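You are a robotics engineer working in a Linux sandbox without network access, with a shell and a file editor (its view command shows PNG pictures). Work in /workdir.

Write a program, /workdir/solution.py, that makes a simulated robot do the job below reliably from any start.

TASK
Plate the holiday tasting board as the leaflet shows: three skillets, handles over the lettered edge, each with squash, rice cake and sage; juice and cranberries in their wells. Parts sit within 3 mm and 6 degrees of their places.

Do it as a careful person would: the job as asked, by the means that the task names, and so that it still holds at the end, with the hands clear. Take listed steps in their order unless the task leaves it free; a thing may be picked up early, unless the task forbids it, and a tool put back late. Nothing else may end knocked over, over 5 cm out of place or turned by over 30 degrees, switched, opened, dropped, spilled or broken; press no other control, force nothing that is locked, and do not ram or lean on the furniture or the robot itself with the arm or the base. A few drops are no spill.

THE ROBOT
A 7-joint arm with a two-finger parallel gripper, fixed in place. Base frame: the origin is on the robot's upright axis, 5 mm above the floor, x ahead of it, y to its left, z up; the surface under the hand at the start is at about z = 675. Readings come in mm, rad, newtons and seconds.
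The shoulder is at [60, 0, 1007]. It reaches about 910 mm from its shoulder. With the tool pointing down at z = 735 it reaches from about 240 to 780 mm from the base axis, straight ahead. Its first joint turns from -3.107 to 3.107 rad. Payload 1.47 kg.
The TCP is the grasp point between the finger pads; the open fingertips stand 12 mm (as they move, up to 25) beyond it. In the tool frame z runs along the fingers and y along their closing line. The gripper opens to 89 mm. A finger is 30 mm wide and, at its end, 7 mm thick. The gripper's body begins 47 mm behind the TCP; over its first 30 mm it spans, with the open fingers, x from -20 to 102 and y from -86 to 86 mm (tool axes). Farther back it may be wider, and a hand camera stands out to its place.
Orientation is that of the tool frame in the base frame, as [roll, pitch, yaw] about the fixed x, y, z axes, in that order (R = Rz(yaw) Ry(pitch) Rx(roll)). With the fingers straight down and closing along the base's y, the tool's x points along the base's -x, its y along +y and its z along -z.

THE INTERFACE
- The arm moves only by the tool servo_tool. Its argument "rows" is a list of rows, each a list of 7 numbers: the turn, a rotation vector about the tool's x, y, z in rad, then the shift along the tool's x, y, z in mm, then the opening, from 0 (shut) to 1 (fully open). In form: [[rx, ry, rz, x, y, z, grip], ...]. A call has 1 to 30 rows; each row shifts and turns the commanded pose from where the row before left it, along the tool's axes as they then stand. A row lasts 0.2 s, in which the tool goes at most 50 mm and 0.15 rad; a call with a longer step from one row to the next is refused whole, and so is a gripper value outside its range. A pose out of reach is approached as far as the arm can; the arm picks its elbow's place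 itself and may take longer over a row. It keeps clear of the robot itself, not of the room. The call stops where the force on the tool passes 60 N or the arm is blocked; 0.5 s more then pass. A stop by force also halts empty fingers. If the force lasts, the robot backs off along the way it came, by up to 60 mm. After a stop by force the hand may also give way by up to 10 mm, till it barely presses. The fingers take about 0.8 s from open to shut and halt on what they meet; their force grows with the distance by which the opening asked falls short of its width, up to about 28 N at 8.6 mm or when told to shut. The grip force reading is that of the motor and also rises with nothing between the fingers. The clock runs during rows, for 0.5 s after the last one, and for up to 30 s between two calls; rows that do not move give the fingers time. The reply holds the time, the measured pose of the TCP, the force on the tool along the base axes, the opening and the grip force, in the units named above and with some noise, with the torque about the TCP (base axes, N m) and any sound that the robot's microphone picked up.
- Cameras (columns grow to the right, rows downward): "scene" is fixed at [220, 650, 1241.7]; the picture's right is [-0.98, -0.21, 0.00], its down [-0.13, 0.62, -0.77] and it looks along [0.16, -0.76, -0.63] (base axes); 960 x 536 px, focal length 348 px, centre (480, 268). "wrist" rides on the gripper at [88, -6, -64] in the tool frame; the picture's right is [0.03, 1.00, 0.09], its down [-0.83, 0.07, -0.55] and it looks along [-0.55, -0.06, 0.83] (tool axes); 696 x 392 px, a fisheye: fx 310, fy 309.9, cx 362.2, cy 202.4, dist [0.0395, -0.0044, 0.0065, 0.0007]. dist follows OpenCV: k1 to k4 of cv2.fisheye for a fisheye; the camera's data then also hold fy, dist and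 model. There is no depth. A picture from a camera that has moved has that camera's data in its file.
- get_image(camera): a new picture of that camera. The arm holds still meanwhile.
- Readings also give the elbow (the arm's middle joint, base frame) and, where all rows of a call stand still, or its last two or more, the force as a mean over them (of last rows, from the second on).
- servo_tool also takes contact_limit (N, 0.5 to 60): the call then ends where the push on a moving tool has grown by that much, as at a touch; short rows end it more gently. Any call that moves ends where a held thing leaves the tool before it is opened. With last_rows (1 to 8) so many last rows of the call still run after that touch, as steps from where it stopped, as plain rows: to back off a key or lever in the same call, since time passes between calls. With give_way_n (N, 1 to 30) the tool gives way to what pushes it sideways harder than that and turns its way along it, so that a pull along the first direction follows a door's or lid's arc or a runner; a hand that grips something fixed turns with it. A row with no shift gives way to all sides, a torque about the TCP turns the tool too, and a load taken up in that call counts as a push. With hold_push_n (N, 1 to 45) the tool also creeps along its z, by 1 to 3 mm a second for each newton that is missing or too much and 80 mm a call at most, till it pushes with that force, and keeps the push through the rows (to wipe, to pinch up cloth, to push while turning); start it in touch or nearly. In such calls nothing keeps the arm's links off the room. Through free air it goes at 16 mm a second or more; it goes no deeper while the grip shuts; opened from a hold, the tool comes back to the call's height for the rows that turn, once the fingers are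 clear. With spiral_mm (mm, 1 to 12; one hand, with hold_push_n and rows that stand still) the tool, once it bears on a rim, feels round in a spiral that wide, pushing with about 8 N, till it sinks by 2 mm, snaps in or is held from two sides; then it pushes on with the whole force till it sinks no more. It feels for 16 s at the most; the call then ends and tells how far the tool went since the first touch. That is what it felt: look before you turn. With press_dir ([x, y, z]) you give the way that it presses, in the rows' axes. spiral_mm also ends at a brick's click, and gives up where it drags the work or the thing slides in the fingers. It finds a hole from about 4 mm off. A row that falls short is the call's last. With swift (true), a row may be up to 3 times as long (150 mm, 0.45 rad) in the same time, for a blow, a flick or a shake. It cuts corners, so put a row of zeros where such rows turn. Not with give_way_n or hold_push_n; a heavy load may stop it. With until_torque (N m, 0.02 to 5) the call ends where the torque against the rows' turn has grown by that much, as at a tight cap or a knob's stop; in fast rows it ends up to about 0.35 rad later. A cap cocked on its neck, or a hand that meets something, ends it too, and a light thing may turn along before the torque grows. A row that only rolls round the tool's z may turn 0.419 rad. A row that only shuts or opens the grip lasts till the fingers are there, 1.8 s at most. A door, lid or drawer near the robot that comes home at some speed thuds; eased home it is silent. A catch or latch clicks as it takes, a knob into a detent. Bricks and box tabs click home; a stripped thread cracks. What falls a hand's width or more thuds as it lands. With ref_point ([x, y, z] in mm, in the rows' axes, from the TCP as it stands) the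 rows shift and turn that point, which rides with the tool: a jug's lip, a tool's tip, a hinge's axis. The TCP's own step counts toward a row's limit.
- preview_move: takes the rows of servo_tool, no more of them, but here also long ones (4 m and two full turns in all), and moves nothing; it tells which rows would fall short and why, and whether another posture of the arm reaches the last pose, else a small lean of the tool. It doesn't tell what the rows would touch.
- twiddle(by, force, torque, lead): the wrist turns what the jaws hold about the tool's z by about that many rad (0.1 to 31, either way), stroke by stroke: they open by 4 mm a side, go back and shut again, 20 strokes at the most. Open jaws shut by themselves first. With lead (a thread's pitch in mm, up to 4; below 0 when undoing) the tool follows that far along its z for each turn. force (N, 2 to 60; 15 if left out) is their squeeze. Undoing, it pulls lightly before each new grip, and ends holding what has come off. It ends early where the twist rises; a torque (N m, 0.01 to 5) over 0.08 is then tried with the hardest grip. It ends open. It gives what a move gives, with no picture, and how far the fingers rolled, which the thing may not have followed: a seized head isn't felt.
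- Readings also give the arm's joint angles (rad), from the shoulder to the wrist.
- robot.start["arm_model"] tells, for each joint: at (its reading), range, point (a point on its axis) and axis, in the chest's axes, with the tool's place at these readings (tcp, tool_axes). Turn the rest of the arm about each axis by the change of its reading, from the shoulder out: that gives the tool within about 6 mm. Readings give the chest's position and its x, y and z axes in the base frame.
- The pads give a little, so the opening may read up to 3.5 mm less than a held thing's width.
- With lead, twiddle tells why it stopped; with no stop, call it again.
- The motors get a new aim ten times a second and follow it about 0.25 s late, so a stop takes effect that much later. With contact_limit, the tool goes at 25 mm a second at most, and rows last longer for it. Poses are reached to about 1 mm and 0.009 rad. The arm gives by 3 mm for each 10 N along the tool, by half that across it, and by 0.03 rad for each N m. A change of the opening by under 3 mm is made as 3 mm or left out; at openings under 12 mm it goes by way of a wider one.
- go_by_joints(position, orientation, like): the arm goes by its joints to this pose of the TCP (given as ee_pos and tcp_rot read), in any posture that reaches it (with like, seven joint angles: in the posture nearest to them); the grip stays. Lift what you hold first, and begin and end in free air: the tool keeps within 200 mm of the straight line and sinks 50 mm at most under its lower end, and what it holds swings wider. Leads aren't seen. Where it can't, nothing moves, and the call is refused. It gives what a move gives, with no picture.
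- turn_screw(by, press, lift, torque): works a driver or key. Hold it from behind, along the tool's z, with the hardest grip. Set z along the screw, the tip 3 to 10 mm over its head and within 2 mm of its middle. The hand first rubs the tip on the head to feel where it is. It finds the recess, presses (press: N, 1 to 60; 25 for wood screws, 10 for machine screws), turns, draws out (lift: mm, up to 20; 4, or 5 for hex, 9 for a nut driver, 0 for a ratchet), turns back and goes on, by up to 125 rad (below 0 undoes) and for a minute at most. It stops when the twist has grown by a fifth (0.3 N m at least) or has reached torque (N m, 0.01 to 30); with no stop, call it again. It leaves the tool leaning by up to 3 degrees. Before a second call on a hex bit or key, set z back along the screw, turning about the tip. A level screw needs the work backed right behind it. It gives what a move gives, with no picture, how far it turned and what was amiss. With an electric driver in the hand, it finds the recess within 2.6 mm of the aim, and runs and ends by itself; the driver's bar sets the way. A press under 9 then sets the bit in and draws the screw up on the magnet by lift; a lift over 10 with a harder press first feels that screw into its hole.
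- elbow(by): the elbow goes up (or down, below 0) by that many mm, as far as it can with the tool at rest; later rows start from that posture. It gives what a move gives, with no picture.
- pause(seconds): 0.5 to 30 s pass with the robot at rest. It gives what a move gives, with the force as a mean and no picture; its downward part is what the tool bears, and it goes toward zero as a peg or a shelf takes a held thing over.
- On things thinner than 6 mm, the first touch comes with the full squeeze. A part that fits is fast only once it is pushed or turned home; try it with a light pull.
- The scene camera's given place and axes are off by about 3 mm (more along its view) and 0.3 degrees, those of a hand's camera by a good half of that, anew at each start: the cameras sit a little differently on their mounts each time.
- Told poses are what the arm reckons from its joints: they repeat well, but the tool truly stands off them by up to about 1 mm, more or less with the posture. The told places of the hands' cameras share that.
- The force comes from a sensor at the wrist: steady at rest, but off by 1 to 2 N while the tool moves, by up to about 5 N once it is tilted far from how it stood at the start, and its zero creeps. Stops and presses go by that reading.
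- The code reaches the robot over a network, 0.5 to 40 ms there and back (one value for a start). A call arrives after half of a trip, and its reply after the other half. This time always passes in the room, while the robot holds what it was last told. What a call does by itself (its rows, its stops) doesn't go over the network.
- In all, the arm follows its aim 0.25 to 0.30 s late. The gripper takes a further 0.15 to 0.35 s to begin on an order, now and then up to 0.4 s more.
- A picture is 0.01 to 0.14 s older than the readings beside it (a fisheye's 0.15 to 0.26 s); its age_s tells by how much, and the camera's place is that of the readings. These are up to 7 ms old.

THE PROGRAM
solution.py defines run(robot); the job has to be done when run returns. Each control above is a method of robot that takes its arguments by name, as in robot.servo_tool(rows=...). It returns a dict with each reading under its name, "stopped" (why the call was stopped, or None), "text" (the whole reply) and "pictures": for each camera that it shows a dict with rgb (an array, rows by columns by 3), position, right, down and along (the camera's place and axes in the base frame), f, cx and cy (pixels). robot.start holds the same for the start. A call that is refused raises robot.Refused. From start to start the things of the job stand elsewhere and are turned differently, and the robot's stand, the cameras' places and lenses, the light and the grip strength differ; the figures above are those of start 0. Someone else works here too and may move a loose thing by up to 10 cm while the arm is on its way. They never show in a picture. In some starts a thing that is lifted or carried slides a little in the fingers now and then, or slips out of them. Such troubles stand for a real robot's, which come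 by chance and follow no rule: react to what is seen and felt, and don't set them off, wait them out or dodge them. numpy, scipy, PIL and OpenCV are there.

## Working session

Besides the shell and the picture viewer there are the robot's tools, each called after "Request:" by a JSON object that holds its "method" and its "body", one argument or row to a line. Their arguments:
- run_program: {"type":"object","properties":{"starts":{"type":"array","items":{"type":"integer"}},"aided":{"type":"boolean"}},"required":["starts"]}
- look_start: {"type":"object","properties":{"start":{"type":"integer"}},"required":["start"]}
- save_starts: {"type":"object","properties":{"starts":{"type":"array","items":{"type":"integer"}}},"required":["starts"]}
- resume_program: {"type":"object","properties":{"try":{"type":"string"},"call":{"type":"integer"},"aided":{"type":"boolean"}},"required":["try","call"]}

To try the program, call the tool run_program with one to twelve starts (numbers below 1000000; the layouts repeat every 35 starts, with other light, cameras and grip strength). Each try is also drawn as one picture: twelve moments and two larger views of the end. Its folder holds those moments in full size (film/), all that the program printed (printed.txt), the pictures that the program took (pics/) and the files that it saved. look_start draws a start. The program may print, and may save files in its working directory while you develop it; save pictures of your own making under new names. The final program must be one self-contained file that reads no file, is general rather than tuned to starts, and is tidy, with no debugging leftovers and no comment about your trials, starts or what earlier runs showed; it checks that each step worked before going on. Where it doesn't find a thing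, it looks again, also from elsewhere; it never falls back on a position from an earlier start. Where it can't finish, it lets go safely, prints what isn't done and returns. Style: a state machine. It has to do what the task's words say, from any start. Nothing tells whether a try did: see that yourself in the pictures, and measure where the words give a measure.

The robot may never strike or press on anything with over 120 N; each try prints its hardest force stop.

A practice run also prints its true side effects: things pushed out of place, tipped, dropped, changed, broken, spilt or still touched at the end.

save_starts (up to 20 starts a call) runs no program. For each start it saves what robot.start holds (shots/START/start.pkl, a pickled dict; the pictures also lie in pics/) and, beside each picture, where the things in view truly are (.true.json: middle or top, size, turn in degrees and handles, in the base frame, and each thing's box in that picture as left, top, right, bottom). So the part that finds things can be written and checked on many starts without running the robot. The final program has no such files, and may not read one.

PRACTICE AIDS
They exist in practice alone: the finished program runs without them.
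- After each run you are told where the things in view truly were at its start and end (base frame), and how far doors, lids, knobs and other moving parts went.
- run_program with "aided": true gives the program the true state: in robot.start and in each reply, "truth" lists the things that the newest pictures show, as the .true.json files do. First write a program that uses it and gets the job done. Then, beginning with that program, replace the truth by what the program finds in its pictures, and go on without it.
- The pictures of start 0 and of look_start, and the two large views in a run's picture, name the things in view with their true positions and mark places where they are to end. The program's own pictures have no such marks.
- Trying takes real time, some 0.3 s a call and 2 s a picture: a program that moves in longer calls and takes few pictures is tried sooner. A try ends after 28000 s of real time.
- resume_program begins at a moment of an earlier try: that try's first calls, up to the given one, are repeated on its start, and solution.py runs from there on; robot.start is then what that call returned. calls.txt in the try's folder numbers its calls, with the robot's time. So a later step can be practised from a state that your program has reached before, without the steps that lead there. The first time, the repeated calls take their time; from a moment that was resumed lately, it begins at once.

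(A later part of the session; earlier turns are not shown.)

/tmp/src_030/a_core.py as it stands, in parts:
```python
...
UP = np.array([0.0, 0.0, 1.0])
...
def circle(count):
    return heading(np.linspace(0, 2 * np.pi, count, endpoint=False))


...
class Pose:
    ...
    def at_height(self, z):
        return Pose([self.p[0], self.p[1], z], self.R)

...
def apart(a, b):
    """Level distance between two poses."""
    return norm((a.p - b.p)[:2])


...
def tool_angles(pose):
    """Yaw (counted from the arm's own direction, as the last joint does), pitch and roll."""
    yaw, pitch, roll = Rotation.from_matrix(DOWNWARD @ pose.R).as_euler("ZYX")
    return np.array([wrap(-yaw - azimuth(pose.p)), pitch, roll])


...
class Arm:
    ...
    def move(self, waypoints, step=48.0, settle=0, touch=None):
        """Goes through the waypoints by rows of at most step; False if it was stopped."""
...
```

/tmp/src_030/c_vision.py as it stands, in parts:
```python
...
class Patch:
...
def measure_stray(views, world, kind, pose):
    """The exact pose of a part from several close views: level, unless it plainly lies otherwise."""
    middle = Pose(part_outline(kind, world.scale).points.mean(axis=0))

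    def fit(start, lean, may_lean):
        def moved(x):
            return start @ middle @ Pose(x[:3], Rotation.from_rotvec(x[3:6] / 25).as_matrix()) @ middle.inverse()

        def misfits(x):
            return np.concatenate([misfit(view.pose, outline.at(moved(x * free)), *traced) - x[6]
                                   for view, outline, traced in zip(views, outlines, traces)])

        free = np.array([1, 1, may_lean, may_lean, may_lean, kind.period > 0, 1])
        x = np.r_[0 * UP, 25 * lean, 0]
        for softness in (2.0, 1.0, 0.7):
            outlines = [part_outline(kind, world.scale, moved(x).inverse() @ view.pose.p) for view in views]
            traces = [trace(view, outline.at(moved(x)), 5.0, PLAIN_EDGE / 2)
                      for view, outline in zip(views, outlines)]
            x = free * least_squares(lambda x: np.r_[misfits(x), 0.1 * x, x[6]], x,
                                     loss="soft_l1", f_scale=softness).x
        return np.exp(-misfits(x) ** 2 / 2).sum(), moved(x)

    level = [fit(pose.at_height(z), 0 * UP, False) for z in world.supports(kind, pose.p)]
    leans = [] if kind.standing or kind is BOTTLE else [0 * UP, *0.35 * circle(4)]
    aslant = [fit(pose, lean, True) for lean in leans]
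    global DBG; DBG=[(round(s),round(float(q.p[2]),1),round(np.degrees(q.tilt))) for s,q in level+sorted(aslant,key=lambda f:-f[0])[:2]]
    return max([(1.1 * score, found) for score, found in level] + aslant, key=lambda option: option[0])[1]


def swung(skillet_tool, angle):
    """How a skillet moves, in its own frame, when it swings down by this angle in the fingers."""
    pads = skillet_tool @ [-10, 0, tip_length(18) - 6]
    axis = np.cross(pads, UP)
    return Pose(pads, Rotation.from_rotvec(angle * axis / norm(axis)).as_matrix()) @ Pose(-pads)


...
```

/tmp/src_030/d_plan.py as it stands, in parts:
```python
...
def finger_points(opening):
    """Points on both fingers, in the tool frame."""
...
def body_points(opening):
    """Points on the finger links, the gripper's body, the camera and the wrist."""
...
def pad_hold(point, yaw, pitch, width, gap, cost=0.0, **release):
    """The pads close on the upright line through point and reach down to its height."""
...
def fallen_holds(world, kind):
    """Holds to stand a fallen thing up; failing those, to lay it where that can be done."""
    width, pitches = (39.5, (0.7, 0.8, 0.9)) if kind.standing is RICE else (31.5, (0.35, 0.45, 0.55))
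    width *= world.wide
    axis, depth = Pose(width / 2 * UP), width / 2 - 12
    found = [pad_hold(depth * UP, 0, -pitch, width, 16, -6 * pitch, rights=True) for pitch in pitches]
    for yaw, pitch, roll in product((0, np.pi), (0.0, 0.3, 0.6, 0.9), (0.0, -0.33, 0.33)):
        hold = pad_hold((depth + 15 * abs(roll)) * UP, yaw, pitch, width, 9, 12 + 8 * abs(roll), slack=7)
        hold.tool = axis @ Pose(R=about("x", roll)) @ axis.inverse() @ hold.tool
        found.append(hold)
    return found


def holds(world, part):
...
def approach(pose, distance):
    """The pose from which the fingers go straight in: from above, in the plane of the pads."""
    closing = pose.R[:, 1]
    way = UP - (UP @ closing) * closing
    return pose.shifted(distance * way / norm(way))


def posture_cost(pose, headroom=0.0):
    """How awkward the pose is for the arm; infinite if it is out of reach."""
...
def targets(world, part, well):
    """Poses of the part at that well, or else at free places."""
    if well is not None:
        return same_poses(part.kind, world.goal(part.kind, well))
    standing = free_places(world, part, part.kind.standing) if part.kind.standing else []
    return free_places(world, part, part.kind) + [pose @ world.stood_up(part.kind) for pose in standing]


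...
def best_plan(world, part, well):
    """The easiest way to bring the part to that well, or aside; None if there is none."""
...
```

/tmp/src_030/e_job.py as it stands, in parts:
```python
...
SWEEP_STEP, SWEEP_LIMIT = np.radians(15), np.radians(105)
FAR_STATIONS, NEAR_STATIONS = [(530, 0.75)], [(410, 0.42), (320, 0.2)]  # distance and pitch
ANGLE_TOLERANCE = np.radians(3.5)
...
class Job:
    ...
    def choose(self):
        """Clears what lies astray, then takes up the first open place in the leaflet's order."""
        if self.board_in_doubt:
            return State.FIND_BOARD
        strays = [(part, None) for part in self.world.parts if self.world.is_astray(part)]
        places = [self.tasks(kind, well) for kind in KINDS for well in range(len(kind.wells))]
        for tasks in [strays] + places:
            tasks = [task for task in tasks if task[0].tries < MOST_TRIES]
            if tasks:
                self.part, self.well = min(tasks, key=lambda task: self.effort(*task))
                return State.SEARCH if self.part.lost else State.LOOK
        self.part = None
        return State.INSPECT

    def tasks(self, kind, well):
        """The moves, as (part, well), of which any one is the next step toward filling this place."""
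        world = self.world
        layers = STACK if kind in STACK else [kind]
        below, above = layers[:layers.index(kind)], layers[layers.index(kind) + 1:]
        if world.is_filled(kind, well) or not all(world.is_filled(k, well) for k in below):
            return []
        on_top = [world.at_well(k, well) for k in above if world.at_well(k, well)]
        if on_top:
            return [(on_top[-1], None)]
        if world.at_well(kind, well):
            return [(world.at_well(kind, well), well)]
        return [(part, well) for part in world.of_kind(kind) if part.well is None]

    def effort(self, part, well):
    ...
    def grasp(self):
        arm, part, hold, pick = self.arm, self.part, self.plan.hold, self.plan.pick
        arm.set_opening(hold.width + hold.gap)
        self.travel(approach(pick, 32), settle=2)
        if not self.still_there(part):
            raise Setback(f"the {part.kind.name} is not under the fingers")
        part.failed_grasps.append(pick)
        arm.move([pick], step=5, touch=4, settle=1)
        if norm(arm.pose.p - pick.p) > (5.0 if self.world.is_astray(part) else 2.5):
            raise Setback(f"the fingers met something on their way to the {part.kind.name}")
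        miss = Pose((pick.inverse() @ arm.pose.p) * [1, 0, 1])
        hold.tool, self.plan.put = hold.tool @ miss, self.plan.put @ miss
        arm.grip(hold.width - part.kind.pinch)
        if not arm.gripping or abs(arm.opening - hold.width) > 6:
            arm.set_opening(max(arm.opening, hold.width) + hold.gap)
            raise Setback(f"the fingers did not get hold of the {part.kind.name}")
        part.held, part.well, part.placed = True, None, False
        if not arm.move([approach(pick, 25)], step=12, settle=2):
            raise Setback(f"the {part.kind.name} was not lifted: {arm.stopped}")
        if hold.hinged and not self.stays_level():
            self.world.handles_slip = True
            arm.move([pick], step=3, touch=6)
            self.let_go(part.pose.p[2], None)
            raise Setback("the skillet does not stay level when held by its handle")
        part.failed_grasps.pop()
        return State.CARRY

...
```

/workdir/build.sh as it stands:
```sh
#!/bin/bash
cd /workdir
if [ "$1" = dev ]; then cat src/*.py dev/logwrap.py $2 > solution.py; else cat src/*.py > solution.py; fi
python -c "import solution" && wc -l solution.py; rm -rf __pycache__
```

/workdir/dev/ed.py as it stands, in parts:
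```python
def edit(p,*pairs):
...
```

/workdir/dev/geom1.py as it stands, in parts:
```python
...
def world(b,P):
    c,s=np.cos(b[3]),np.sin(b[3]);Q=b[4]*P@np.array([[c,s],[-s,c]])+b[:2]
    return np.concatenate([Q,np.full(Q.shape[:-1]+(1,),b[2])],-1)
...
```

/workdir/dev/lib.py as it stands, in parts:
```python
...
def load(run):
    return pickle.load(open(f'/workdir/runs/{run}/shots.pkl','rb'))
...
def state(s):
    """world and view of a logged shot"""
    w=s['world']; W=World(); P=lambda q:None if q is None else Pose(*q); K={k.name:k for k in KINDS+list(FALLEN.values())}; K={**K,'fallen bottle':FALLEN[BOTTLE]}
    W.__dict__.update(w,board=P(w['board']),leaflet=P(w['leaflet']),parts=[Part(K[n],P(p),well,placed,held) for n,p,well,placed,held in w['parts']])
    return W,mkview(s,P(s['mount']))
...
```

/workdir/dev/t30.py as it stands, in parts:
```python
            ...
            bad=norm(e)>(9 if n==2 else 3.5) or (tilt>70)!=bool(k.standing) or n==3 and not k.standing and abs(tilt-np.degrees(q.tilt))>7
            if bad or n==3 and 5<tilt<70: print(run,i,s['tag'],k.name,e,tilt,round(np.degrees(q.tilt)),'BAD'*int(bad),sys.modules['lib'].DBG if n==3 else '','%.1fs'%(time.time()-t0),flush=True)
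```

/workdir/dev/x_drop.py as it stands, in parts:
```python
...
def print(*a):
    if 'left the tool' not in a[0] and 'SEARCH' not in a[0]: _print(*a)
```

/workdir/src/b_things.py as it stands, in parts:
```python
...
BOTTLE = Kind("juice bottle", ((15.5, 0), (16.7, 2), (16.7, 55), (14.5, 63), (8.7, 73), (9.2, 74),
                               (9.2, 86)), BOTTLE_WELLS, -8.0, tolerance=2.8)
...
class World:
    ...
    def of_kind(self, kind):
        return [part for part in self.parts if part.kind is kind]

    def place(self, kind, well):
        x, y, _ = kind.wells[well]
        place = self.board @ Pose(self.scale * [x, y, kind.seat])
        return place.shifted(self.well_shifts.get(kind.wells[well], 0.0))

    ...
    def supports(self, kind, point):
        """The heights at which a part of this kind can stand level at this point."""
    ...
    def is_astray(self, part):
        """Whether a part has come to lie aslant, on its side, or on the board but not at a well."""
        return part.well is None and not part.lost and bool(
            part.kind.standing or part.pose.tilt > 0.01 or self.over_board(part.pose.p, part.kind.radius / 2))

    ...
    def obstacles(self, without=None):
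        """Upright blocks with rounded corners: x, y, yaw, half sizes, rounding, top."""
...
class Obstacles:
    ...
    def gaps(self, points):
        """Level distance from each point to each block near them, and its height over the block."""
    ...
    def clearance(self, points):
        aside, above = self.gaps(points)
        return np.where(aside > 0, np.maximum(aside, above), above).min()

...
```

View /tmp/s.png

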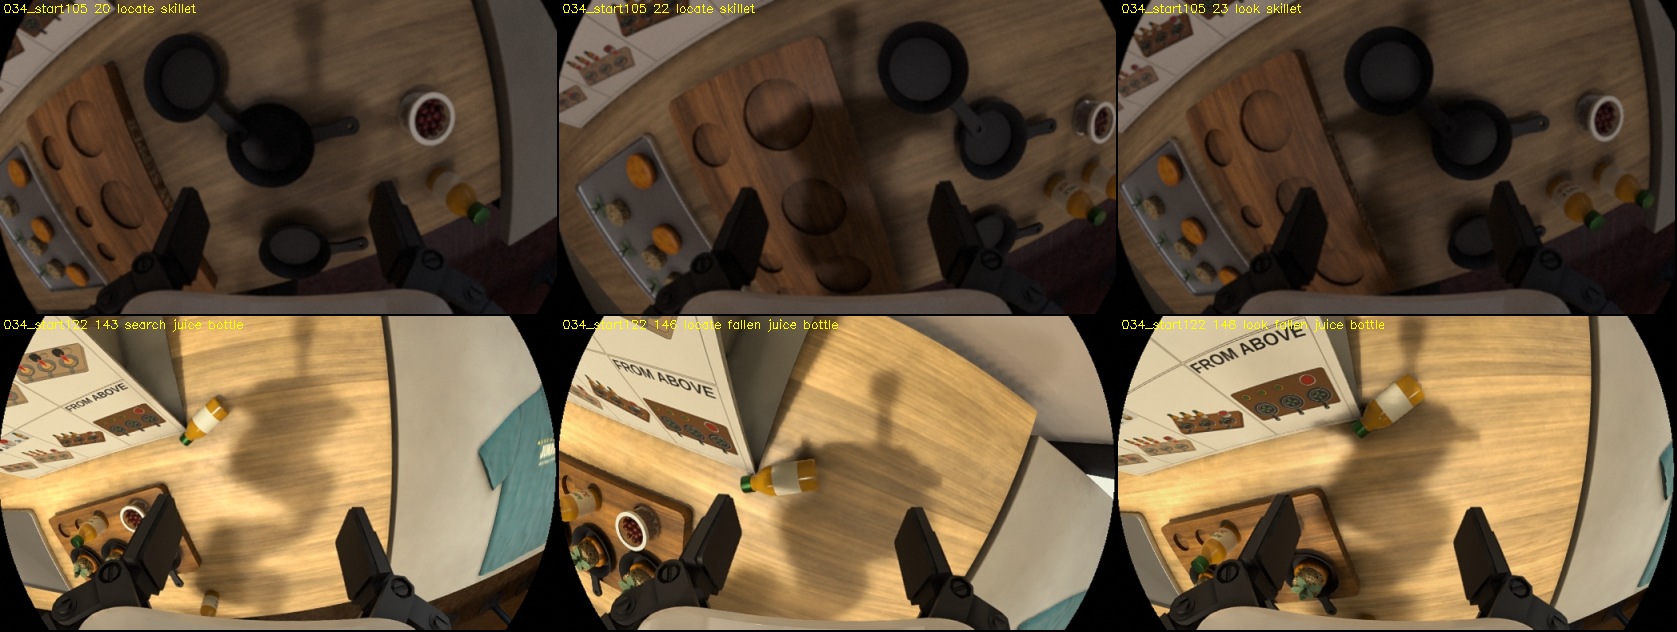

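```bash
cd /workdir/dev && python - <<'E'
from ed import edit
edit('src/c_vision.py',
(("    level = [fit(pose.at_height(z)","\n\ndef swung"),
'''    score, level = max((fit(pose.at_height(z), 0 * UP, False) for z in world.supports(kind, pose.p)),
                       key=lambda option: option[0])
    if kind.standing or kind is BOTTLE:
        return level
    other_score, aslant = max((fit(pose, lean, True) for lean in [0 * UP, *0.35 * circle(4)]),
                              key=lambda option: option[0])
    nearly_level = kind.food and aslant.tilt < 0.19 and abs(aslant.p[2] - level.p[2]) < 5.5
    return level if nearly_level or other_score < 1.1 * score else aslant
'''))
edit('src/e_job.py',
("""        strays = [(part, None) for part in self.world.parts if self.world.is_astray(part)]
""","""        strays = [(part, None) for part in self.world.parts
                  if self.world.is_astray(part) and best_plan(self.world, part, None)]
"""),
("""        return [(part, well) for part in world.of_kind(kind) if part.well is None]
""","""        in_the_way = [part for part in world.parts if world.is_astray(part)
                      and apart(part.pose, world.place(kind, well)) < part.kind.radius + kind.radius]
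        return [(part, well) for part in in_the_way or world.parts if part.kind is kind and part.well is None]
"""),
("""        if not arm.move([approach(pick, 25)], step=12, settle=2):
""","""        if not arm.move([approach(pick, 25)], step=12, settle=2) or not arm.gripping:
"""),
("(320, 0.2)]","(320, 0.3)]"))
edit('src/d_plan.py',
("""    for yaw, pitch, roll in product((0, np.pi), (0.0, 0.3, 0.6, 0.9), (0.0, -0.33, 0.33)):
        hold = pad_hold((depth + 15 * abs(roll)) * UP, yaw, pitch, width, 9, 12 + 8 * abs(roll), slack=7)
""","""    shifts = (0, -28) if kind.standing is BOTTLE else (0,)
    for shift, yaw, pitch, roll in product(shifts, (0, np.pi), (0.0, 0.3, 0.6, 0.9), (0.0, -0.33, 0.33)):
        hold = pad_hold(np.array([shift, 0, depth + 15 * abs(roll)]), yaw, pitch, width, 9,
                        12 + 8 * abs(roll) - shift / 4, slack=7)
"""))
E
sed -i "s/,sys.modules\['lib'\].DBG if n==3 else ''//" t30.py
cat > t36.py <<'E'
from lib import *
for run,i in (('034_start122',148),('034_start105',23)):
    s=load(run)[i]; W,v=state(s); p=W.parts[s['part']]
    W0,_=state(next(x for x in load(run) if x['tag']=='look'))
    W.tray_spots=[q.pose.p for q in W0.parts if q.kind.food]; W.table_spots=[q.pose.p for q in W0.parts if not q.kind.food]
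    t=time.time(); P=best_plan(W,p,None); print(run,len(targets(W,p,None)),P and (P.cost,tool_angles(P.pick)),time.time()-t)
    O=W.obstacles(without=p)
    if p.kind.standing:
      for h in holds(W,p):
        k=p.pose@h.tool; a,b=O.gaps(k@finger_points(h.width+h.gap))
        if np.isfinite(posture_cost(k,45)): print(round(h.cost),tool_angles(k),round(a[b<.5].min(initial=50)),round(O.clearance(k@body_points(h.width+h.gap))))
    else: print([best_plan(W,p,w).cost for w in range(3)])
E
python t36.py; python t30.py 034 2>&1 | tail -30
```

```text
034_start122 370 None 0.3340334892272949
0 [ 2.31 -0.35  0.  ] -3 -50
0 [ 2.31 -0.45  0.  ] -3 -50
1 [ 2.31 -0.55  0.  ] -3 -50
12 [2.31 0.   0.  ] -3 -77
15 [ 2.32  0.   -0.33] -3 -1
16 [ 2.42  0.28 -0.34] -3 6
12 [-0.83  0.    0.  ] -3 -77
15 [-0.83  0.    0.33] -3 -1
14 [-0.83  0.3  -0.  ] -3 -51
16 [-0.93  0.28  0.34] -3 1
16 [-0.74  0.28 -0.34] -3 -109
17 [-0.84  0.6   0.  ] -3 -43
19 [-1.05  0.56  0.39] -3 2
19 [-0.62  0.56 -0.39] -3 -90
20 [-0.84  0.9  -0.  ] -3 -43
23 [-1.23  0.83  0.5 ] -3 -5
23 [-0.46  0.83 -0.5 ] -3 -78
19 [2.34 0.   0.  ] 7 -58
22 [ 2.35  0.   -0.33] 0 2
23 [ 2.45  0.28 -0.34] 0 15
19 [-0.8  0.   0. ] 7 -58
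22 [-0.8   0.    0.33] 0 2
21 [-0.8  0.3 -0. ] 2 -75
23 [-0.9   0.28  0.34] 0 -4
23 [-0.71  0.28 -0.34] -2 -128
24 [-0.81  0.6   0.  ] -2 -69
26 [-1.02  0.56  0.39] 0 -12
26 [-0.59  0.56 -0.39] -3 -109
27 [-0.81  0.9  -0.  ] -3 -70
30 [-1.2   0.83  0.5 ] -3 -24
30 [-0.43  0.83 -0.5 ] -3 -97
034_start105 0 None 0.07782769203186035
[np.float64(11.012743752875682), np.float64(10.467629097875907), np.float64(10.469727391739994)]
034_start105 54 locate squash [-0.23 -0.07 -0.7 ] 15 12  0.5s
034_start122 36 locate skillet [-0.58  1.21  2.42] 6 5  0.6s
034_start156 46 locate squash [-0.31 -0.48 -0.86] 37 37  0.5s
034_start156 53 locate squash [-0.35  0.36 -0.25] 32 34  0.5s
034_start156 62 locate squash [ 0.86  0.4  -0.89] 23 22  0.4s
034_start156 88 locate rice cake [-15.1   84.76 -23.44] 30 0 BAD 0.7s
034_start156 93 locate rice cake [ 0.17  0.16 -2.54] 30 30  0.7s
034_start184 52 locate squash [-1.95  0.61 -4.18] 0 0 BAD 0.5s
034_start184 59 locate squash [-1.64  0.78 -2.23] 11 12  0.4s
034_start184 68 locate squash [-2.12  1.45 -1.8 ] 19 19  0.5s
034_start184 75 locate squash [-1.72  0.85 -1.2 ] 19 20  0.5s
034_start184 82 locate squash [-1.37  1.31 -1.52] 19 20  0.6s
034_start184 87 locate squash [-1.62  1.12 -1.81] 18 18  0.6s
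034_start184 94 locate squash [-1.74  1.8  -2.34] 18 19  0.5s
034_start184 101 locate squash [-1.65  1.4  -2.15] 17 21  0.6s
034_start184 106 locate squash [-1.94  0.88 -2.03] 16 22  0.5s
034_start184 154 locate rice cake [-2.36  0.38 -2.09] 0 18 BAD 0.6s
034_start198 53 locate squash [ 0.01  1.12 -3.43] 0 0 BAD 0.4s
```

```bash
cd /workdir && ./build.sh dev && rm -rf /tmp/src_035 && cp -r src /tmp/src_035 && cat dev/rep.py | head -40
```

```text
2038 solution.py
"""rep.py run... : true final errors (from the truth logged in an aided dev run) and a digest of the log"""
from lib import *
import re,os
for pat in sys.argv[1:]:
  for d in sorted(glob.glob(f'/workdir/runs/{pat}*')):
    run=os.path.basename(d); S=load(run); L=open(d+'/log.txt').read().split('\n')
    T=S[-1]['truth']; out=[]
    if T:
        b=[t for t in T if 'board' in t['name']][0]; W,_=state(S[-1]); wide=b['size'][0]/320
        B=upright([*b['centre'][:2],0],W.board.yaw); out.append('board %s'%(B.p-W.board.p)[:2].round(1)); P={}
        for k in KINDS:
            ps=[truepose(k,t,wide) for t in T if NAMES[k] in t['name']]; e=[]
            for w,(x,y,_) in enumerate(k.wells):
                if not ps: continue
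                g=B@Pose([x*wide,y*wide,0]); q=P[k,w]=min(ps,key=lambda q:apart(q,g))
                e.append('%.1f'%apart(q,g)+('/%.1f'%apart(q,P[STACK[STACK.index(k)-1],w]) if k.food else '')+(' %d°'%abs(np.degrees(wrap(q.yaw-g.yaw,k.period))) if k.period and abs(wrap(q.yaw-g.yaw,k.period))>0.035 else ''))
            if e: out.append(k.name[:4]+' '+' '.join(e))
    print(run,' | '.join(out))
    kind='';mx={};redo=[];low=0
    for l in L:
        w=l.split()
        if l.startswith('GRASP'): kind=w[5]
        if w[:1]==['grip'] and kind not in('skillet','juice'): mx[kind]=max(mx.get(kind,0),float(w[3]))
        if w[:1] in(['RESULT'],['FINAL']) and 'False' in l: redo.append(w[0][0]+':'+w[1]+' '+w[w.index('False')+1])
    print('   maxN',mx,'redo',redo,'lowers',sum(l.startswith('    lower') for l in L),'grasps',sum(l.startswith('GRASP') for l in L),'boardFalse',sum('measure_board None' in l for l in L),'felt',[l.split()[1] for l in L if l.startswith('    felt')][1:],'sag',max([float(l.split()[1]) for l in L if 'measure_held' in l and 'None' not in l] or [0]),L[-2])
```

Request:
{"method": "run_program", "body": {
  "starts": [194,186,106,107,108,109,110,111,112,113],
  "aided": true
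}}

```text
start 194: the program ran to its end; ended at 724 s after 500 calls; force stops 0; side effects: none; picture: runs/035_start194/film.png
truly, at the start (base frame, mm): tasting board middle [447.0, 36.0, 737.0], turned -94.0 degrees; mini skillet middle [248.0, -327.0, 737.0], turned 152.0 degrees; small juice bottle middle [254.0, -64.0, 769.0], turned 88.0 degrees; squash slice middle [297.0, 297.0, 738.0], turned -28.0 degrees; rice cake middle [299.0, 367.0, 740.0], turned -173.0 degrees; sage tip middle [322.0, 445.0, 740.0], turned -50.0 degrees; mini skillet middle [657.0, -491.0, 737.0], turned 52.0 degrees; small juice bottle middle [480.0, -246.0, 769.0], turned 33.0 degrees; squash slice middle [405.0, 289.0, 738.0], turned 86.0 degrees; rice cake middle [426.0, 387.0, 740.0], turned 82.0 degrees; sage tip middle [418.0, 446.0, 740.0], turned -42.0 degrees; mini skillet middle [609.0, -294.0, 737.0], turned 93.0 degrees; small juice bottle middle [517.0, -410.0, 769.0], turned 129.0 degrees; squash slice middle [521.0, 284.0, 738.0], turned 3.0 degrees; rice cake middle [499.0, 359.0, 740.0], turned 139.0 degrees; sage tip middle [515.0, 446.0, 740.0], turned -34.0 degrees
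truly, at the end (base frame, mm): tasting board middle [447.0, 36.0, 737.0], turned -94.0 degrees; mini skillet middle [399.0, 152.0, 751.0], turned -94.0 degrees; small juice bottle middle [516.0, 166.0, 783.0], turned 85.0 degrees; squash slice middle [424.0, 150.0, 752.0], turned -47.0 degrees; rice cake middle [424.0, 150.0, 770.0], turned -176.0 degrees; sage tip middle [423.0, 149.0, 789.0], turned -94.0 degrees; mini skillet middle [384.0, -71.0, 751.0], turned -93.0 degrees; small juice bottle middle [509.0, 32.0, 783.0], turned 44.0 degrees; squash slice middle [417.0, 39.0, 752.0], turned 82.0 degrees; rice cake middle [416.0, 39.0, 770.0], turned 78.0 degrees; sage tip middle [416.0, 39.0, 789.0], turned -93.0 degrees; mini skillet middle [392.0, 40.0, 751.0], turned -94.0 degrees; small juice bottle middle [512.0, 99.0, 783.0], turned 141.0 degrees; squash slice middle [409.0, -73.0, 752.0], turned -1.0 degrees; rice cake middle [409.0, -72.0, 770.0], turned 136.0 degrees; sage tip middle [408.0, -73.0, 789.0], turned -94.0 degrees
GRASP: the skillet is not under the fingers
The board is plated.

start 186: the program ran to its end; ended at 840 s after 611 calls; force stops 0; side effects: none; picture: runs/035_start186/film.png
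truly, at the start (base frame, mm): tasting board middle [515.0, -75.0, 671.0], turned -92.0 degrees; mini skillet middle [333.0, -276.0, 671.0], turned -7.0 degrees; small juice bottle middle [636.0, -483.0, 702.0], turned -61.0 degrees; squash slice middle [430.0, 197.0, 671.0], turned 119.0 degrees; rice cake middle [442.0, 262.0, 673.0], turned 78.0 degrees; sage tip middle [468.0, 323.0, 673.0], turned -61.0 degrees; mini skillet middle [440.0, -305.0, 671.0], turned -28.0 degrees; small juice bottle middle [346.0, -385.0, 702.0], turned -24.0 degrees; squash slice middle [535.0, 172.0, 671.0], turned 93.0 degrees; rice cake middle [526.0, 229.0, 673.0], turned 141.0 degrees; sage tip middle [547.0, 307.0, 673.0], turned -53.0 degrees; mini skillet middle [647.0, -364.0, 671.0], turned 55.0 degrees; small juice bottle middle [552.0, -313.0, 702.0], turned -106.0 degrees; squash slice middle [619.0, 141.0, 671.0], turned 38.0 degrees; rice cake middle [595.0, 241.0, 673.0], turned 65.0 degrees; sage tip middle [627.0, 292.0, 673.0], turned -45.0 degrees
truly, at the end (base frame, mm): tasting board middle [515.0, -75.0, 671.0], turned -92.0 degrees; mini skillet middle [466.0, -73.0, 684.0], turned -92.0 degrees; small juice bottle middle [575.0, 45.0, 715.0], turned -64.0 degrees; squash slice middle [492.0, 27.0, 685.0], turned 117.0 degrees; rice cake middle [493.0, 27.0, 703.0], turned 76.0 degrees; sage tip middle [492.0, 27.0, 722.0], turned -92.0 degrees; mini skillet middle [470.0, 28.0, 684.0], turned -92.0 degrees; small juice bottle middle [571.0, -77.0, 715.0], turned -26.0 degrees; squash slice middle [486.0, -175.0, 685.0], turned 46.0 degrees; rice cake middle [488.0, -74.0, 703.0], turned 140.0 degrees; sage tip middle [489.0, -75.0, 722.0], turned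 -92.0 degrees; mini skillet middle [463.0, -174.0, 684.0], turned -92.0 degrees; small juice bottle middle [573.0, -16.0, 715.0], turned -108.0 degrees; squash slice middle [489.0, -73.0, 685.0], turned 36.0 degrees; rice cake middle [486.0, -175.0, 703.0], turned 63.0 degrees; sage tip middle [486.0, -175.0, 722.0], turned -92.0 degrees
GRASP: the rice cake was not lifted: stopped in row 4: the held thing left the tool; the commanded pose is now the measured one
SEARCH: looking for the rice cake
The board is plated.

start 106: the program ran to its end; ended at 881 s after 628 calls; force stops 0; side effects: none; picture: runs/035_start106/film.png
truly, at the start (base frame, mm): tasting board middle [449.0, -144.0, 674.0], turned -4.0 degrees; mini skillet middle [319.0, -320.0, 674.0], turned 5.0 degrees; small juice bottle middle [280.0, -423.0, 704.0], turned 24.0 degrees; squash slice middle [381.0, 61.0, 675.0], turned 121.0 degrees; rice cake middle [382.0, 142.0, 677.0], turned -21.0 degrees; sage tip middle [406.0, 210.0, 676.0], turned -63.0 degrees; mini skillet middle [431.0, -343.0, 674.0], turned 7.0 degrees; small juice bottle middle [412.0, -526.0, 704.0], turned -25.0 degrees; squash slice middle [460.0, 63.0, 675.0], turned 42.0 degrees; rice cake middle [450.0, 135.0, 677.0], turned 137.0 degrees; sage tip middle [484.0, 192.0, 676.0], turned -55.0 degrees; mini skillet middle [542.0, -337.0, 674.0], turned -13.0 degrees; small juice bottle middle [667.0, -415.0, 704.0], turned 162.0 degrees; squash slice middle [538.0, 36.0, 675.0], turned -143.0 degrees; rice cake middle [522.0, 101.0, 677.0], turned 177.0 degrees; sage tip middle [561.0, 174.0, 676.0], turned -47.0 degrees
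truly, at the end (base frame, mm): tasting board middle [449.0, -144.0, 674.0], turned -4.0 degrees; mini skillet middle [444.0, -198.0, 687.0], turned -4.0 degrees; small juice bottle middle [454.0, -85.0, 717.0], turned 36.0 degrees; squash slice middle [338.0, -166.0, 688.0], turned 133.0 degrees; rice cake middle [338.0, -166.0, 705.0], turned -26.0 degrees; sage tip middle [340.0, -167.0, 723.0], turned -4.0 degrees; mini skillet middle [338.0, -190.0, 687.0], turned -2.0 degrees; small juice bottle middle [389.0, -81.0, 717.0], turned -15.0 degrees; squash slice middle [446.0, -173.0, 688.0], turned 54.0 degrees; rice cake middle [556.0, -183.0, 705.0], turned 131.0 degrees; sage tip middle [447.0, -173.0, 723.0], turned -4.0 degrees; mini skillet middle [555.0, -205.0, 687.0], turned -3.0 degrees; small juice bottle middle [323.0, -76.0, 717.0], turned 83.0 degrees; squash slice middle [557.0, -181.0, 688.0], turned -147.0 degrees; rice cake middle [448.0, -174.0, 705.0], turned 173.0 degrees; sage tip middle [557.0, -181.0, 723.0], turned -5.0 degrees
GRASP: the skillet does not stay level when held by its handle
GRASP: the fingers did not get hold of the rice cake
GRASP: the rice cake was not lifted: stopped in row 5: the held thing left the tool; the commanded pose is now the measured one
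SEARCH: looking for the rice cake
GRASP: the rice cake was not lifted: stopped in row 5: the held thing left the tool; the commanded pose is now the measured one
SEARCH: looking for the rice cake
GRASP: the rice cake is not under the fingers
The board is plated.

start 107: the program ran to its end; ended at 815 s after 583 calls; force stops 0; side effects: none; picture: runs/035_start107/film.png
truly, at the start (base frame, mm): tasting board middle [582.0, -128.0, 713.0], turned 175.0 degrees; mini skillet middle [410.0, -370.0, 713.0], turned -48.0 degrees; small juice bottle middle [505.0, -652.0, 744.0], turned -18.0 degrees; squash slice middle [495.0, 95.0, 713.0], turned -79.0 degrees; rice cake middle [527.0, 182.0, 715.0], turned -161.0 degrees; sage tip middle [555.0, 260.0, 715.0], turned -68.0 degrees; mini skillet middle [540.0, -413.0, 713.0], turned -23.0 degrees; small juice bottle middle [526.0, -549.0, 744.0], turned 152.0 degrees; squash slice middle [580.0, 79.0, 713.0], turned 42.0 degrees; rice cake middle [619.0, 141.0, 715.0], turned -14.0 degrees; sage tip middle [637.0, 234.0, 715.0], turned -60.0 degrees; mini skillet middle [665.0, -401.0, 713.0], turned 172.0 degrees; small juice bottle middle [411.0, -554.0, 744.0], turned 28.0 degrees; squash slice middle [651.0, 67.0, 713.0], turned 9.0 degrees; rice cake middle [696.0, 112.0, 715.0], turned -175.0 degrees; sage tip middle [718.0, 207.0, 715.0], turned -52.0 degrees
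truly, at the end (base frame, mm): tasting board middle [582.0, -128.0, 713.0], turned 175.0 degrees; mini skillet middle [697.0, -83.0, 726.0], turned 174.0 degrees; small juice bottle middle [709.0, -200.0, 758.0], turned -7.0 degrees; squash slice middle [694.0, -108.0, 727.0], turned -84.0 degrees; rice cake middle [694.0, -107.0, 745.0], turned -167.0 degrees; sage tip middle [695.0, -107.0, 764.0], turned -5.0 degrees; mini skillet middle [586.0, -72.0, 726.0], turned 174.0 degrees; small juice bottle middle [642.0, -194.0, 758.0], turned 162.0 degrees; squash slice middle [584.0, -96.0, 727.0], turned 22.0 degrees; rice cake middle [586.0, -97.0, 745.0], turned -19.0 degrees; sage tip middle [585.0, -96.0, 764.0], turned -5.0 degrees; mini skillet middle [478.0, -64.0, 726.0], turned 174.0 degrees; small juice bottle middle [576.0, -188.0, 758.0], turned 38.0 degrees; squash slice middle [475.0, -88.0, 727.0], turned 19.0 degrees; rice cake middle [475.0, -87.0, 745.0], turned 180.0 degrees; sage tip middle [475.0, -86.0, 764.0], turned -6.0 degrees
GRASP: the skillet does not stay level when held by its handle
CARRY: the board is not where it was
GRASP: the cranberry pot was not lifted: stopped in row 3: the held thing left the tool; the commanded pose is now the measured one
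SEARCH: looking for the cranberry pot
The board is plated.

start 108: the program ran to its end; ended at 895 s after 645 calls; force stops 0; side effects: none; picture: runs/035_start108/film.png
truly, at the start (base frame, mm): tasting board middle [487.0, -75.0, 676.0], turned 9.0 degrees; mini skillet middle [330.0, -379.0, 676.0], turned 29.0 degrees; small juice bottle middle [415.0, -481.0, 705.0], turned 105.0 degrees; squash slice middle [500.0, 205.0, 677.0], turned -180.0 degrees; rice cake middle [515.0, 276.0, 679.0], turned -117.0 degrees; sage tip middle [539.0, 365.0, 678.0], turned -67.0 degrees; mini skillet middle [452.0, -328.0, 676.0], turned -1.0 degrees; small juice bottle middle [727.0, -447.0, 705.0], turned -40.0 degrees; squash slice middle [574.0, 192.0, 677.0], turned 166.0 degrees; rice cake middle [598.0, 248.0, 679.0], turned -69.0 degrees; sage tip middle [612.0, 342.0, 678.0], turned -59.0 degrees; mini skillet middle [581.0, -335.0, 676.0], turned 1.0 degrees; small juice bottle middle [507.0, -420.0, 705.0], turned 5.0 degrees; squash slice middle [634.0, 180.0, 677.0], turned 141.0 degrees; rice cake middle [652.0, 255.0, 679.0], turned -74.0 degrees; sage tip middle [685.0, 320.0, 678.0], turned -51.0 degrees
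truly, at the end (base frame, mm): tasting board middle [487.0, -75.0, 676.0], turned 9.0 degrees; mini skillet middle [601.0, -109.0, 689.0], turned 9.0 degrees; small juice bottle middle [479.0, -19.0, 718.0], turned 115.0 degrees; squash slice middle [388.0, -121.0, 690.0], turned 156.0 degrees; rice cake middle [389.0, -121.0, 706.0], turned -123.0 degrees; sage tip middle [389.0, -120.0, 724.0], turned 10.0 degrees; mini skillet middle [496.0, -127.0, 689.0], turned 9.0 degrees; small juice bottle middle [353.0, -39.0, 718.0], turned -120.0 degrees; squash slice middle [492.0, -104.0, 690.0], turned -170.0 degrees; rice cake middle [492.0, -104.0, 706.0], turned -74.0 degrees; sage tip middle [492.0, -103.0, 724.0], turned 9.0 degrees; mini skillet middle [393.0, -144.0, 689.0], turned 10.0 degrees; small juice bottle middle [417.0, -29.0, 718.0], turned 14.0 degrees; squash slice middle [597.0, -86.0, 690.0], turned 146.0 degrees; rice cake middle [597.0, -87.0, 706.0], turned -79.0 degrees; sage tip middle [597.0, -87.0, 724.0], turned 9.0 degrees
CARRY: the squash did not get there: None
SEARCH: looking for the squash
GRASP: the squash was not lifted: None
SEARCH: looking for the squash
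GRASP: the squash was not lifted: stopped in row 5: the held thing left the tool; the commanded pose is now the measured one
SEARCH: looking for the squash
The board is plated.

start 109: the program ran to its end; ended at 771 s after 545 calls; force stops 0; side effects: none; picture: runs/035_start109/film.png
truly, at the start (base frame, mm): tasting board middle [514.0, 73.0, 744.0], turned -81.0 degrees; mini skillet middle [403.0, -259.0, 744.0], turned -140.0 degrees; small juice bottle middle [549.0, -331.0, 775.0], turned 49.0 degrees; squash slice middle [384.0, 339.0, 745.0], turned 152.0 degrees; rice cake middle [378.0, 419.0, 747.0], turned 11.0 degrees; sage tip middle [371.0, 482.0, 746.0], turned -53.0 degrees; mini skillet middle [542.0, -165.0, 744.0], turned -2.0 degrees; small juice bottle middle [506.0, -411.0, 775.0], turned -86.0 degrees; squash slice middle [457.0, 346.0, 745.0], turned 75.0 degrees; rice cake middle [456.0, 423.0, 747.0], turned -6.0 degrees; sage tip middle [455.0, 477.0, 746.0], turned -45.0 degrees; mini skillet middle [665.0, -195.0, 744.0], turned 152.0 degrees; small juice bottle middle [827.0, -190.0, 775.0], turned -93.0 degrees; squash slice middle [537.0, 321.0, 745.0], turned 119.0 degrees; rice cake middle [527.0, 408.0, 747.0], turned 177.0 degrees; sage tip middle [540.0, 472.0, 746.0], turned -37.0 degrees
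truly, at the end (base frame, mm): tasting board middle [514.0, 73.0, 744.0], turned -81.0 degrees; mini skillet middle [449.0, 164.0, 757.0], turned -81.0 degrees; small juice bottle middle [568.0, 80.0, 788.0], turned 58.0 degrees; squash slice middle [471.0, 168.0, 758.0], turned 147.0 degrees; rice cake middle [471.0, 168.0, 776.0], turned 5.0 degrees; sage tip middle [471.0, 167.0, 794.0], turned -81.0 degrees; mini skillet middle [466.0, 66.0, 757.0], turned -81.0 degrees; small juice bottle middle [559.0, 141.0, 788.0], turned -76.0 degrees; squash slice middle [488.0, 69.0, 758.0], turned 69.0 degrees; rice cake middle [488.0, 69.0, 776.0], turned -12.0 degrees; sage tip middle [488.0, 68.0, 794.0], turned -81.0 degrees; mini skillet middle [481.0, -33.0, 757.0], turned -81.0 degrees; small juice bottle middle [548.0, 201.0, 788.0], turned -84.0 degrees; squash slice middle [503.0, -30.0, 758.0], turned 112.0 degrees; rice cake middle [503.0, -30.0, 776.0], turned 172.0 degrees; sage tip middle [503.0, -31.0, 794.0], turned -81.0 degrees
The board is plated.

start 110: the program ran to its end; ended at 827 s after 619 calls; force stops 0; side effects: none; picture: runs/035_start110/film.png
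truly, at the start (base frame, mm): tasting board middle [531.0, -6.0, 811.0], turned 84.0 degrees; mini skillet middle [279.0, -263.0, 811.0], turned -6.0 degrees; small juice bottle middle [309.0, -60.0, 846.0], turned -72.0 degrees; squash slice middle [465.0, 341.0, 811.0], turned -42.0 degrees; rice cake middle [485.0, 415.0, 813.0], turned -124.0 degrees; sage tip middle [537.0, 495.0, 813.0], turned -72.0 degrees; mini skillet middle [390.0, -297.0, 811.0], turned -23.0 degrees; small juice bottle middle [427.0, -427.0, 846.0], turned -27.0 degrees; squash slice middle [546.0, 305.0, 811.0], turned 43.0 degrees; rice cake middle [566.0, 389.0, 813.0], turned -144.0 degrees; sage tip middle [618.0, 463.0, 813.0], turned -64.0 degrees; mini skillet middle [519.0, -307.0, 811.0], turned -10.0 degrees; small juice bottle middle [394.0, -536.0, 846.0], turned 167.0 degrees; squash slice middle [621.0, 257.0, 811.0], turned 68.0 degrees; rice cake middle [660.0, 330.0, 813.0], turned -57.0 degrees; sage tip middle [700.0, 431.0, 813.0], turned -56.0 degrees
truly, at the end (base frame, mm): tasting board middle [531.0, -6.0, 811.0], turned 84.0 degrees; mini skillet middle [575.0, -126.0, 826.0], turned 83.0 degrees; small juice bottle middle [462.0, -67.0, 861.0], turned -65.0 degrees; squash slice middle [550.0, -123.0, 827.0], turned -49.0 degrees; rice cake middle [575.0, 105.0, 847.0], turned -130.0 degrees; sage tip middle [551.0, -125.0, 868.0], turned -96.0 degrees; mini skillet middle [588.0, -12.0, 826.0], turned 84.0 degrees; small juice bottle middle [469.0, 0.0, 861.0], turned -19.0 degrees; squash slice middle [564.0, -9.0, 827.0], turned 36.0 degrees; rice cake middle [549.0, -124.0, 847.0], turned -147.0 degrees; sage tip middle [563.0, -10.0, 868.0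], turned -96.0 degrees; mini skillet middle [600.0, 102.0, 826.0], turned 84.0 degrees; small juice bottle middle [454.0, -137.0, 861.0], turned 173.0 degrees; squash slice middle [576.0, 105.0, 827.0], turned 61.0 degrees; rice cake middle [563.0, -9.0, 847.0], turned -59.0 degrees; sage tip middle [575.0, 105.0, 868.0], turned -96.0 degrees
CARRY: the skillet did not get there: stopped in row 11: the held thing left the tool; the commanded pose is now the measured one
SEARCH: looking for the skillet
CARRY: the rice cake did not get there: stopped in row 6: the held thing left the tool; the commanded pose is now the measured one
SEARCH: looking for the rice cake
CARRY: the juice bottle did not get there: stopped in row 5: the held thing left the tool; the commanded pose is now the measured one
SEARCH: looking for the juice bottle
The board is plated.

start 111: the program ran to its end; ended at 737 s after 520 calls; force stops 0; side effects: none; picture: runs/035_start111/film.png
truly, at the start (base frame, mm): tasting board middle [253.0, 389.0, 844.0], turned 33.0 degrees; mini skillet middle [490.0, 41.0, 844.0], turned 149.0 degrees; small juice bottle middle [541.0, -107.0, 876.0], turned -85.0 degrees; squash slice middle [68.0, 484.0, 845.0], turned -110.0 degrees; rice cake middle [11.0, 554.0, 847.0], turned 57.0 degrees; sage tip middle [-29.0, 617.0, 846.0], turned -10.0 degrees; mini skillet middle [412.0, 164.0, 844.0], turned 131.0 degrees; small juice bottle middle [293.0, 140.0, 876.0], turned -62.0 degrees; squash slice middle [129.0, 571.0, 845.0], turned 174.0 degrees; rice cake middle [68.0, 605.0, 847.0], turned 40.0 degrees; sage tip middle [36.0, 672.0, 846.0], turned -2.0 degrees; mini skillet middle [665.0, 325.0, 844.0], turned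 -129.0 degrees; small juice bottle middle [690.0, 170.0, 876.0], turned -27.0 degrees; squash slice middle [210.0, 620.0, 845.0], turned -32.0 degrees; rice cake middle [137.0, 662.0, 847.0], turned 143.0 degrees; sage tip middle [102.0, 727.0, 846.0], turned 6.0 degrees
truly, at the end (base frame, mm): tasting board middle [253.0, 389.0, 844.0], turned 33.0 degrees; mini skillet middle [381.0, 405.0, 858.0], turned 34.0 degrees; small juice bottle middle [160.0, 403.0, 891.0], turned -81.0 degrees; squash slice middle [174.0, 299.0, 859.0], turned -107.0 degrees; rice cake middle [174.0, 299.0, 877.0], turned 46.0 degrees; sage tip middle [174.0, 299.0, 897.0], turned 33.0 degrees; mini skillet middle [285.0, 340.0, 858.0], turned 33.0 degrees; small juice bottle middle [218.0, 443.0, 891.0], turned -59.0 degrees; squash slice middle [271.0, 363.0, 859.0], turned 163.0 degrees; rice cake middle [271.0, 362.0, 877.0], turned 28.0 degrees; sage tip middle [271.0, 362.0, 897.0], turned 33.0 degrees; mini skillet middle [188.0, 277.0, 858.0], turned 34.0 degrees; small juice bottle middle [101.0, 365.0, 891.0], turned -23.0 degrees; squash slice middle [368.0, 427.0, 859.0], turned -28.0 degrees; rice cake middle [368.0, 426.0, 877.0], turned 131.0 degrees; sage tip middle [368.0, 426.0, 897.0], turned 33.0 degrees
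GRASP: the skillet is not under the fingers
The board is plated.

start 112: the program ran to its end; ended at 834 s after 563 calls; force stops 0; side effects: none; picture: runs/035_start112/film.png
truly, at the start (base frame, mm): tasting board middle [580.0, -120.0, 761.0], turned -88.0 degrees; mini skillet middle [513.0, -589.0, 761.0], turned -2.0 degrees; small juice bottle middle [517.0, -470.0, 790.0], turned 74.0 degrees; squash slice middle [523.0, 141.0, 762.0], turned -77.0 degrees; rice cake middle [516.0, 225.0, 764.0], turned 47.0 degrees; sage tip middle [536.0, 298.0, 764.0], turned -49.0 degrees; mini skillet middle [382.0, -227.0, 761.0], turned -15.0 degrees; small juice bottle middle [700.0, -443.0, 790.0], turned -38.0 degrees; squash slice middle [605.0, 160.0, 762.0], turned 173.0 degrees; rice cake middle [598.0, 240.0, 764.0], turned 118.0 degrees; sage tip middle [613.0, 300.0, 764.0], turned -41.0 degrees; mini skillet middle [535.0, -377.0, 761.0], turned -109.0 degrees; small juice bottle middle [406.0, -504.0, 790.0], turned 180.0 degrees; squash slice middle [707.0, 150.0, 762.0], turned 133.0 degrees; rice cake middle [662.0, 224.0, 764.0], turned 102.0 degrees; sage tip middle [690.0, 302.0, 764.0], turned -33.0 degrees
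truly, at the end (base frame, mm): tasting board middle [580.0, -120.0, 761.0], turned -88.0 degrees; mini skillet middle [529.0, -232.0, 774.0], turned -89.0 degrees; small juice bottle middle [640.0, -51.0, 802.0], turned 76.0 degrees; squash slice middle [547.0, -10.0, 775.0], turned -75.0 degrees; rice cake middle [546.0, -9.0, 791.0], turned 48.0 degrees; sage tip middle [547.0, -9.0, 808.0], turned -88.0 degrees; mini skillet middle [523.0, -11.0, 774.0], turned -88.0 degrees; small juice bottle middle [638.0, 16.0, 802.0], turned -36.0 degrees; squash slice middle [550.0, -120.0, 775.0], turned 175.0 degrees; rice cake middle [550.0, -121.0, 791.0], turned 119.0 degrees; sage tip middle [549.0, -121.0, 808.0], turned -88.0 degrees; mini skillet middle [526.0, -120.0, 774.0], turned -88.0 degrees; small juice bottle middle [641.0, -118.0, 802.0], turned -179.0 degrees; squash slice middle [553.0, -232.0, 775.0], turned 134.0 degrees; rice cake middle [554.0, -233.0, 791.0], turned 104.0 degrees; sage tip middle [553.0, -233.0, 808.0], turned -89.0 degrees
GRASP: the skillet does not stay level when held by its handle
CARRY: the skillet did not get there: None
GRASP: the skillet is not under the fingers
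The board is plated.

start 113: the program ran to its end; ended at 754 s after 534 calls; force stops 0; side effects: none; picture: runs/035_start113/film.png
truly, at the start (base frame, mm): tasting board middle [567.0, 163.0, 823.0], turned -84.0 degrees; mini skillet middle [361.0, -11.0, 823.0], turned -141.0 degrees; small juice bottle middle [441.0, -176.0, 855.0], turned 149.0 degrees; squash slice middle [296.0, 450.0, 824.0], turned -25.0 degrees; rice cake middle [337.0, 505.0, 826.0], turned -154.0 degrees; sage tip middle [337.0, 613.0, 826.0], turned -55.0 degrees; mini skillet middle [542.0, -124.0, 823.0], turned 28.0 degrees; small juice bottle middle [614.0, -331.0, 855.0], turned -25.0 degrees; squash slice middle [403.0, 433.0, 824.0], turned -154.0 degrees; rice cake middle [427.0, 497.0, 826.0], turned 167.0 degrees; sage tip middle [430.0, 605.0, 826.0], turned -47.0 degrees; mini skillet middle [676.0, -103.0, 823.0], turned -9.0 degrees; small juice bottle middle [625.0, -221.0, 855.0], turned -51.0 degrees; squash slice middle [497.0, 424.0, 824.0], turned 42.0 degrees; rice cake middle [523.0, 490.0, 826.0], turned 112.0 degrees; sage tip middle [523.0, 596.0, 826.0], turned -39.0 degrees
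truly, at the end (base frame, mm): tasting board middle [567.0, 163.0, 823.0], turned -84.0 degrees; mini skillet middle [523.0, 43.0, 837.0], turned -84.0 degrees; small juice bottle middle [629.0, 171.0, 869.0], turned 155.0 degrees; squash slice middle [523.0, 274.0, 838.0], turned -33.0 degrees; rice cake middle [524.0, 273.0, 856.0], turned -162.0 degrees; sage tip middle [523.0, 272.0, 876.0], turned -84.0 degrees; mini skillet middle [499.0, 271.0, 837.0], turned -84.0 degrees; small juice bottle middle [615.0, 307.0, 869.0], turned -20.0 degrees; squash slice middle [536.0, 160.0, 838.0], turned -163.0 degrees; rice cake middle [537.0, 159.0, 856.0], turned 158.0 degrees; sage tip middle [536.0, 158.0, 876.0], turned -84.0 degrees; mini skillet middle [511.0, 157.0, 837.0], turned -84.0 degrees; small juice bottle middle [622.0, 239.0, 869.0], turned -44.0 degrees; squash slice middle [549.0, 45.0, 838.0], turned 33.0 degrees; rice cake middle [548.0, 45.0, 856.0], turned 104.0 degrees; sage tip middle [548.0, 44.0, 876.0], turned -84.0 degrees
GRASP: the cranberry pot is not under the fingers
The board is plated.
```

```bash
cd /workdir; cd dev; python rep.py 035 | cut -c1-260
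```

```text
035_start106 board [0.  0.1] | skil 0.8 2° 1.6 0.6 | squa 0.2/1.1 1.2/1.8 1.5/1.1 | rice 0.2/0.0 1.1/2.2 1.5/2.2 | sage 2.0/2.2 0.9/1.4 1.5/2.2 | juic 0.9 1.5 0.8
   maxN {'squash': 3.9, 'rice': 2.8, 'sage': 3.4, 'cranberry': 2.0} redo ['R:rice 2.02'] lowers 18 grasps 23 boardFalse 0 felt ['-0.33', '-0.13', '-0.13'] sag 12.71 cpu 54.39
035_start107 board [ 0.8 -1.7] | skil 1.4 2.7 0.8 | squa 0.6/1.6 2.0/0.7 0.2/0.8 | rice 1.0/1.0 1.5/2.2 0.9/1.0 | sage 0.9/1.0 1.9/1.4 1.9/1.0 | juic 0.5 0.6 0.4
   maxN {'squash': 2.9, 'rice': 3.3, 'sage': 3.7, 'cranberry': 2.7} redo ['R:sage 2.46'] lowers 18 grasps 20 boardFalse 1 felt ['-0.02', '0.68', '-0.02'] sag 6.02 cpu 42.21
035_start108 board [-0.1  0.9] | skil 1.9 1.7 2.4 | squa 0.7/1.4 0.7/1.0 1.9/1.0 | rice 1.1/1.0 0.7/0.0 1.9/1.0 | sage 0.9/1.0 0.6/1.0 1.9/0.0 | juic 1.3 1.5 0.5
   maxN {'squash': 3.4, 'rice': 2.3, 'sage': 4.2, 'cranberry': 1.9} redo ['R:squash 2.07'] lowers 18 grasps 21 boardFalse 0 felt ['-0.32', '-0.12', '-0.22'] sag 0.84 cpu 47.95
035_start109 board [ 0.7 -0.5] | skil 0.8 0.8 1.0 | squa 0.3/1.0 1.3/0.9 0.6/0.9 | rice 0.3/0.0 1.3/0.0 0.6/0.0 | sage 0.8/1.0 1.4/1.0 0.6/1.0 | juic 1.7 0.5 1.0
   maxN {'squash': 3.4, 'rice': 2.7, 'sage': 4.8, 'cranberry': 2.2} redo ['R:sage 2.13'] lowers 20 grasps 17 boardFalse 0 felt ['-0.14', '-0.14', '-0.34'] sag 0.59 cpu 42.04
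035_start110 board [-0.3 -0.7] | skil 1.0 1.1 0.8 | squa 0.8/0.6 1.7/0.6 1.2/0.6 | rice 1.0/1.4 0.7/1.0 0.2/1.0 | sage 1.6/2.2 0.8/1.0 0.2/0.0 | juic 0.9 1.3 0.5
   maxN {'squash': 4.6, 'rice': 2.1, 'sage': 3.2, 'cranberry': 2.9} redo [] lowers 16 grasps 19 boardFalse 0 felt ['-0.05', '0.25', '-0.15'] sag 16.36 cpu 51.99
035_start111 board [-0.1  0.4] | skil 1.0 1.7 1.0 | squa 0.9/1.4 0.8/2.2 0.7/1.7 | rice 0.9/0.0 0.5/1.0 0.4/1.0 | sage 0.9/0.0 0.5/0.0 0.4/0.0 | juic 0.9 0.7 0.3
   maxN {'squash': 2.7, 'rice': 1.9, 'sage': 3.8, 'cranberry': 1.9} redo [] lowers 16 grasps 17 boardFalse 0 felt ['0.01', '0.01', '0.01'] sag 2.4 cpu 41.82
035_start112 board [-0.7 -0.5] | skil 1.0 1.8 0.8 | squa 1.1/0.2 1.1/0.8 0.6/0.4 | rice 0.4/1.4 0.6/1.0 1.5/1.4 | sage 0.9/1.0 0.4/1.0 0.7/1.0 | juic 0.3 1.1 1.0
   maxN {'squash': 5.3, 'rice': 2.5, 'sage': 2.4, 'cranberry': 2.8} redo [] lowers 18 grasps 20 boardFalse 0 felt ['-0.22', '-0.42', '-0.32'] sag 5.59 cpu 41.72
035_start113 board [-0.3  0.5] | skil 0.4 0.3 1.0 | squa 0.4/0.6 0.6/0.7 0.8/1.7 | rice 1.2/1.4 1.4/1.4 0.6/1.0 | sage 1.6/1.4 1.5/1.4 1.5/1.0 | juic 1.1 0.6 1.0
   maxN {'squash': 3.3, 'rice': 2.7, 'sage': 3.5, 'cranberry': 1.6} redo [] lowers 16 grasps 17 boardFalse 0 felt ['0.05', '0.15', '-0.15'] sag 0.9 cpu 42.11
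035_start186 board [-0.3 -0.1] | skil 1.1 0.4 0.5 | squa 1.4/0.5 2.0/1.7 2.0/1.5 | rice 2.3/1.0 0.6/1.4 2.0/0.0 | sage 1.4/1.0 1.9/1.4 2.0/0.0 | juic 1.0 1.1 1.3
   maxN {'squash': 2.5, 'rice': 17.0, 'sage': 11.9, 'cranberry': 1.8} redo [] lowers 17 grasps 18 boardFalse 0 felt ['-0.24', '-0.24', '-0.34'] sag 0.62 cpu 47.11
035_start194 board [ 0.5 -0.4] | skil 1.7 0.9 1.7 | squa 1.0/1.3 1.1/1.4 0.3/1.5 | rice 1.0/0.0 1.1/1.0 1.0/1.0 | sage 0.8/1.4 1.1/0.0 1.3/1.4 | juic 1.4 0.3 0.6
   maxN {'squash': 2.9, 'rice': 2.3, 'sage': 2.0, 'cranberry': 1.8} redo [] lowers 16 grasps 17 boardFalse 0 felt ['-0.17', '-0.27', '0.23'] sag 0.97 cpu 38.39
```

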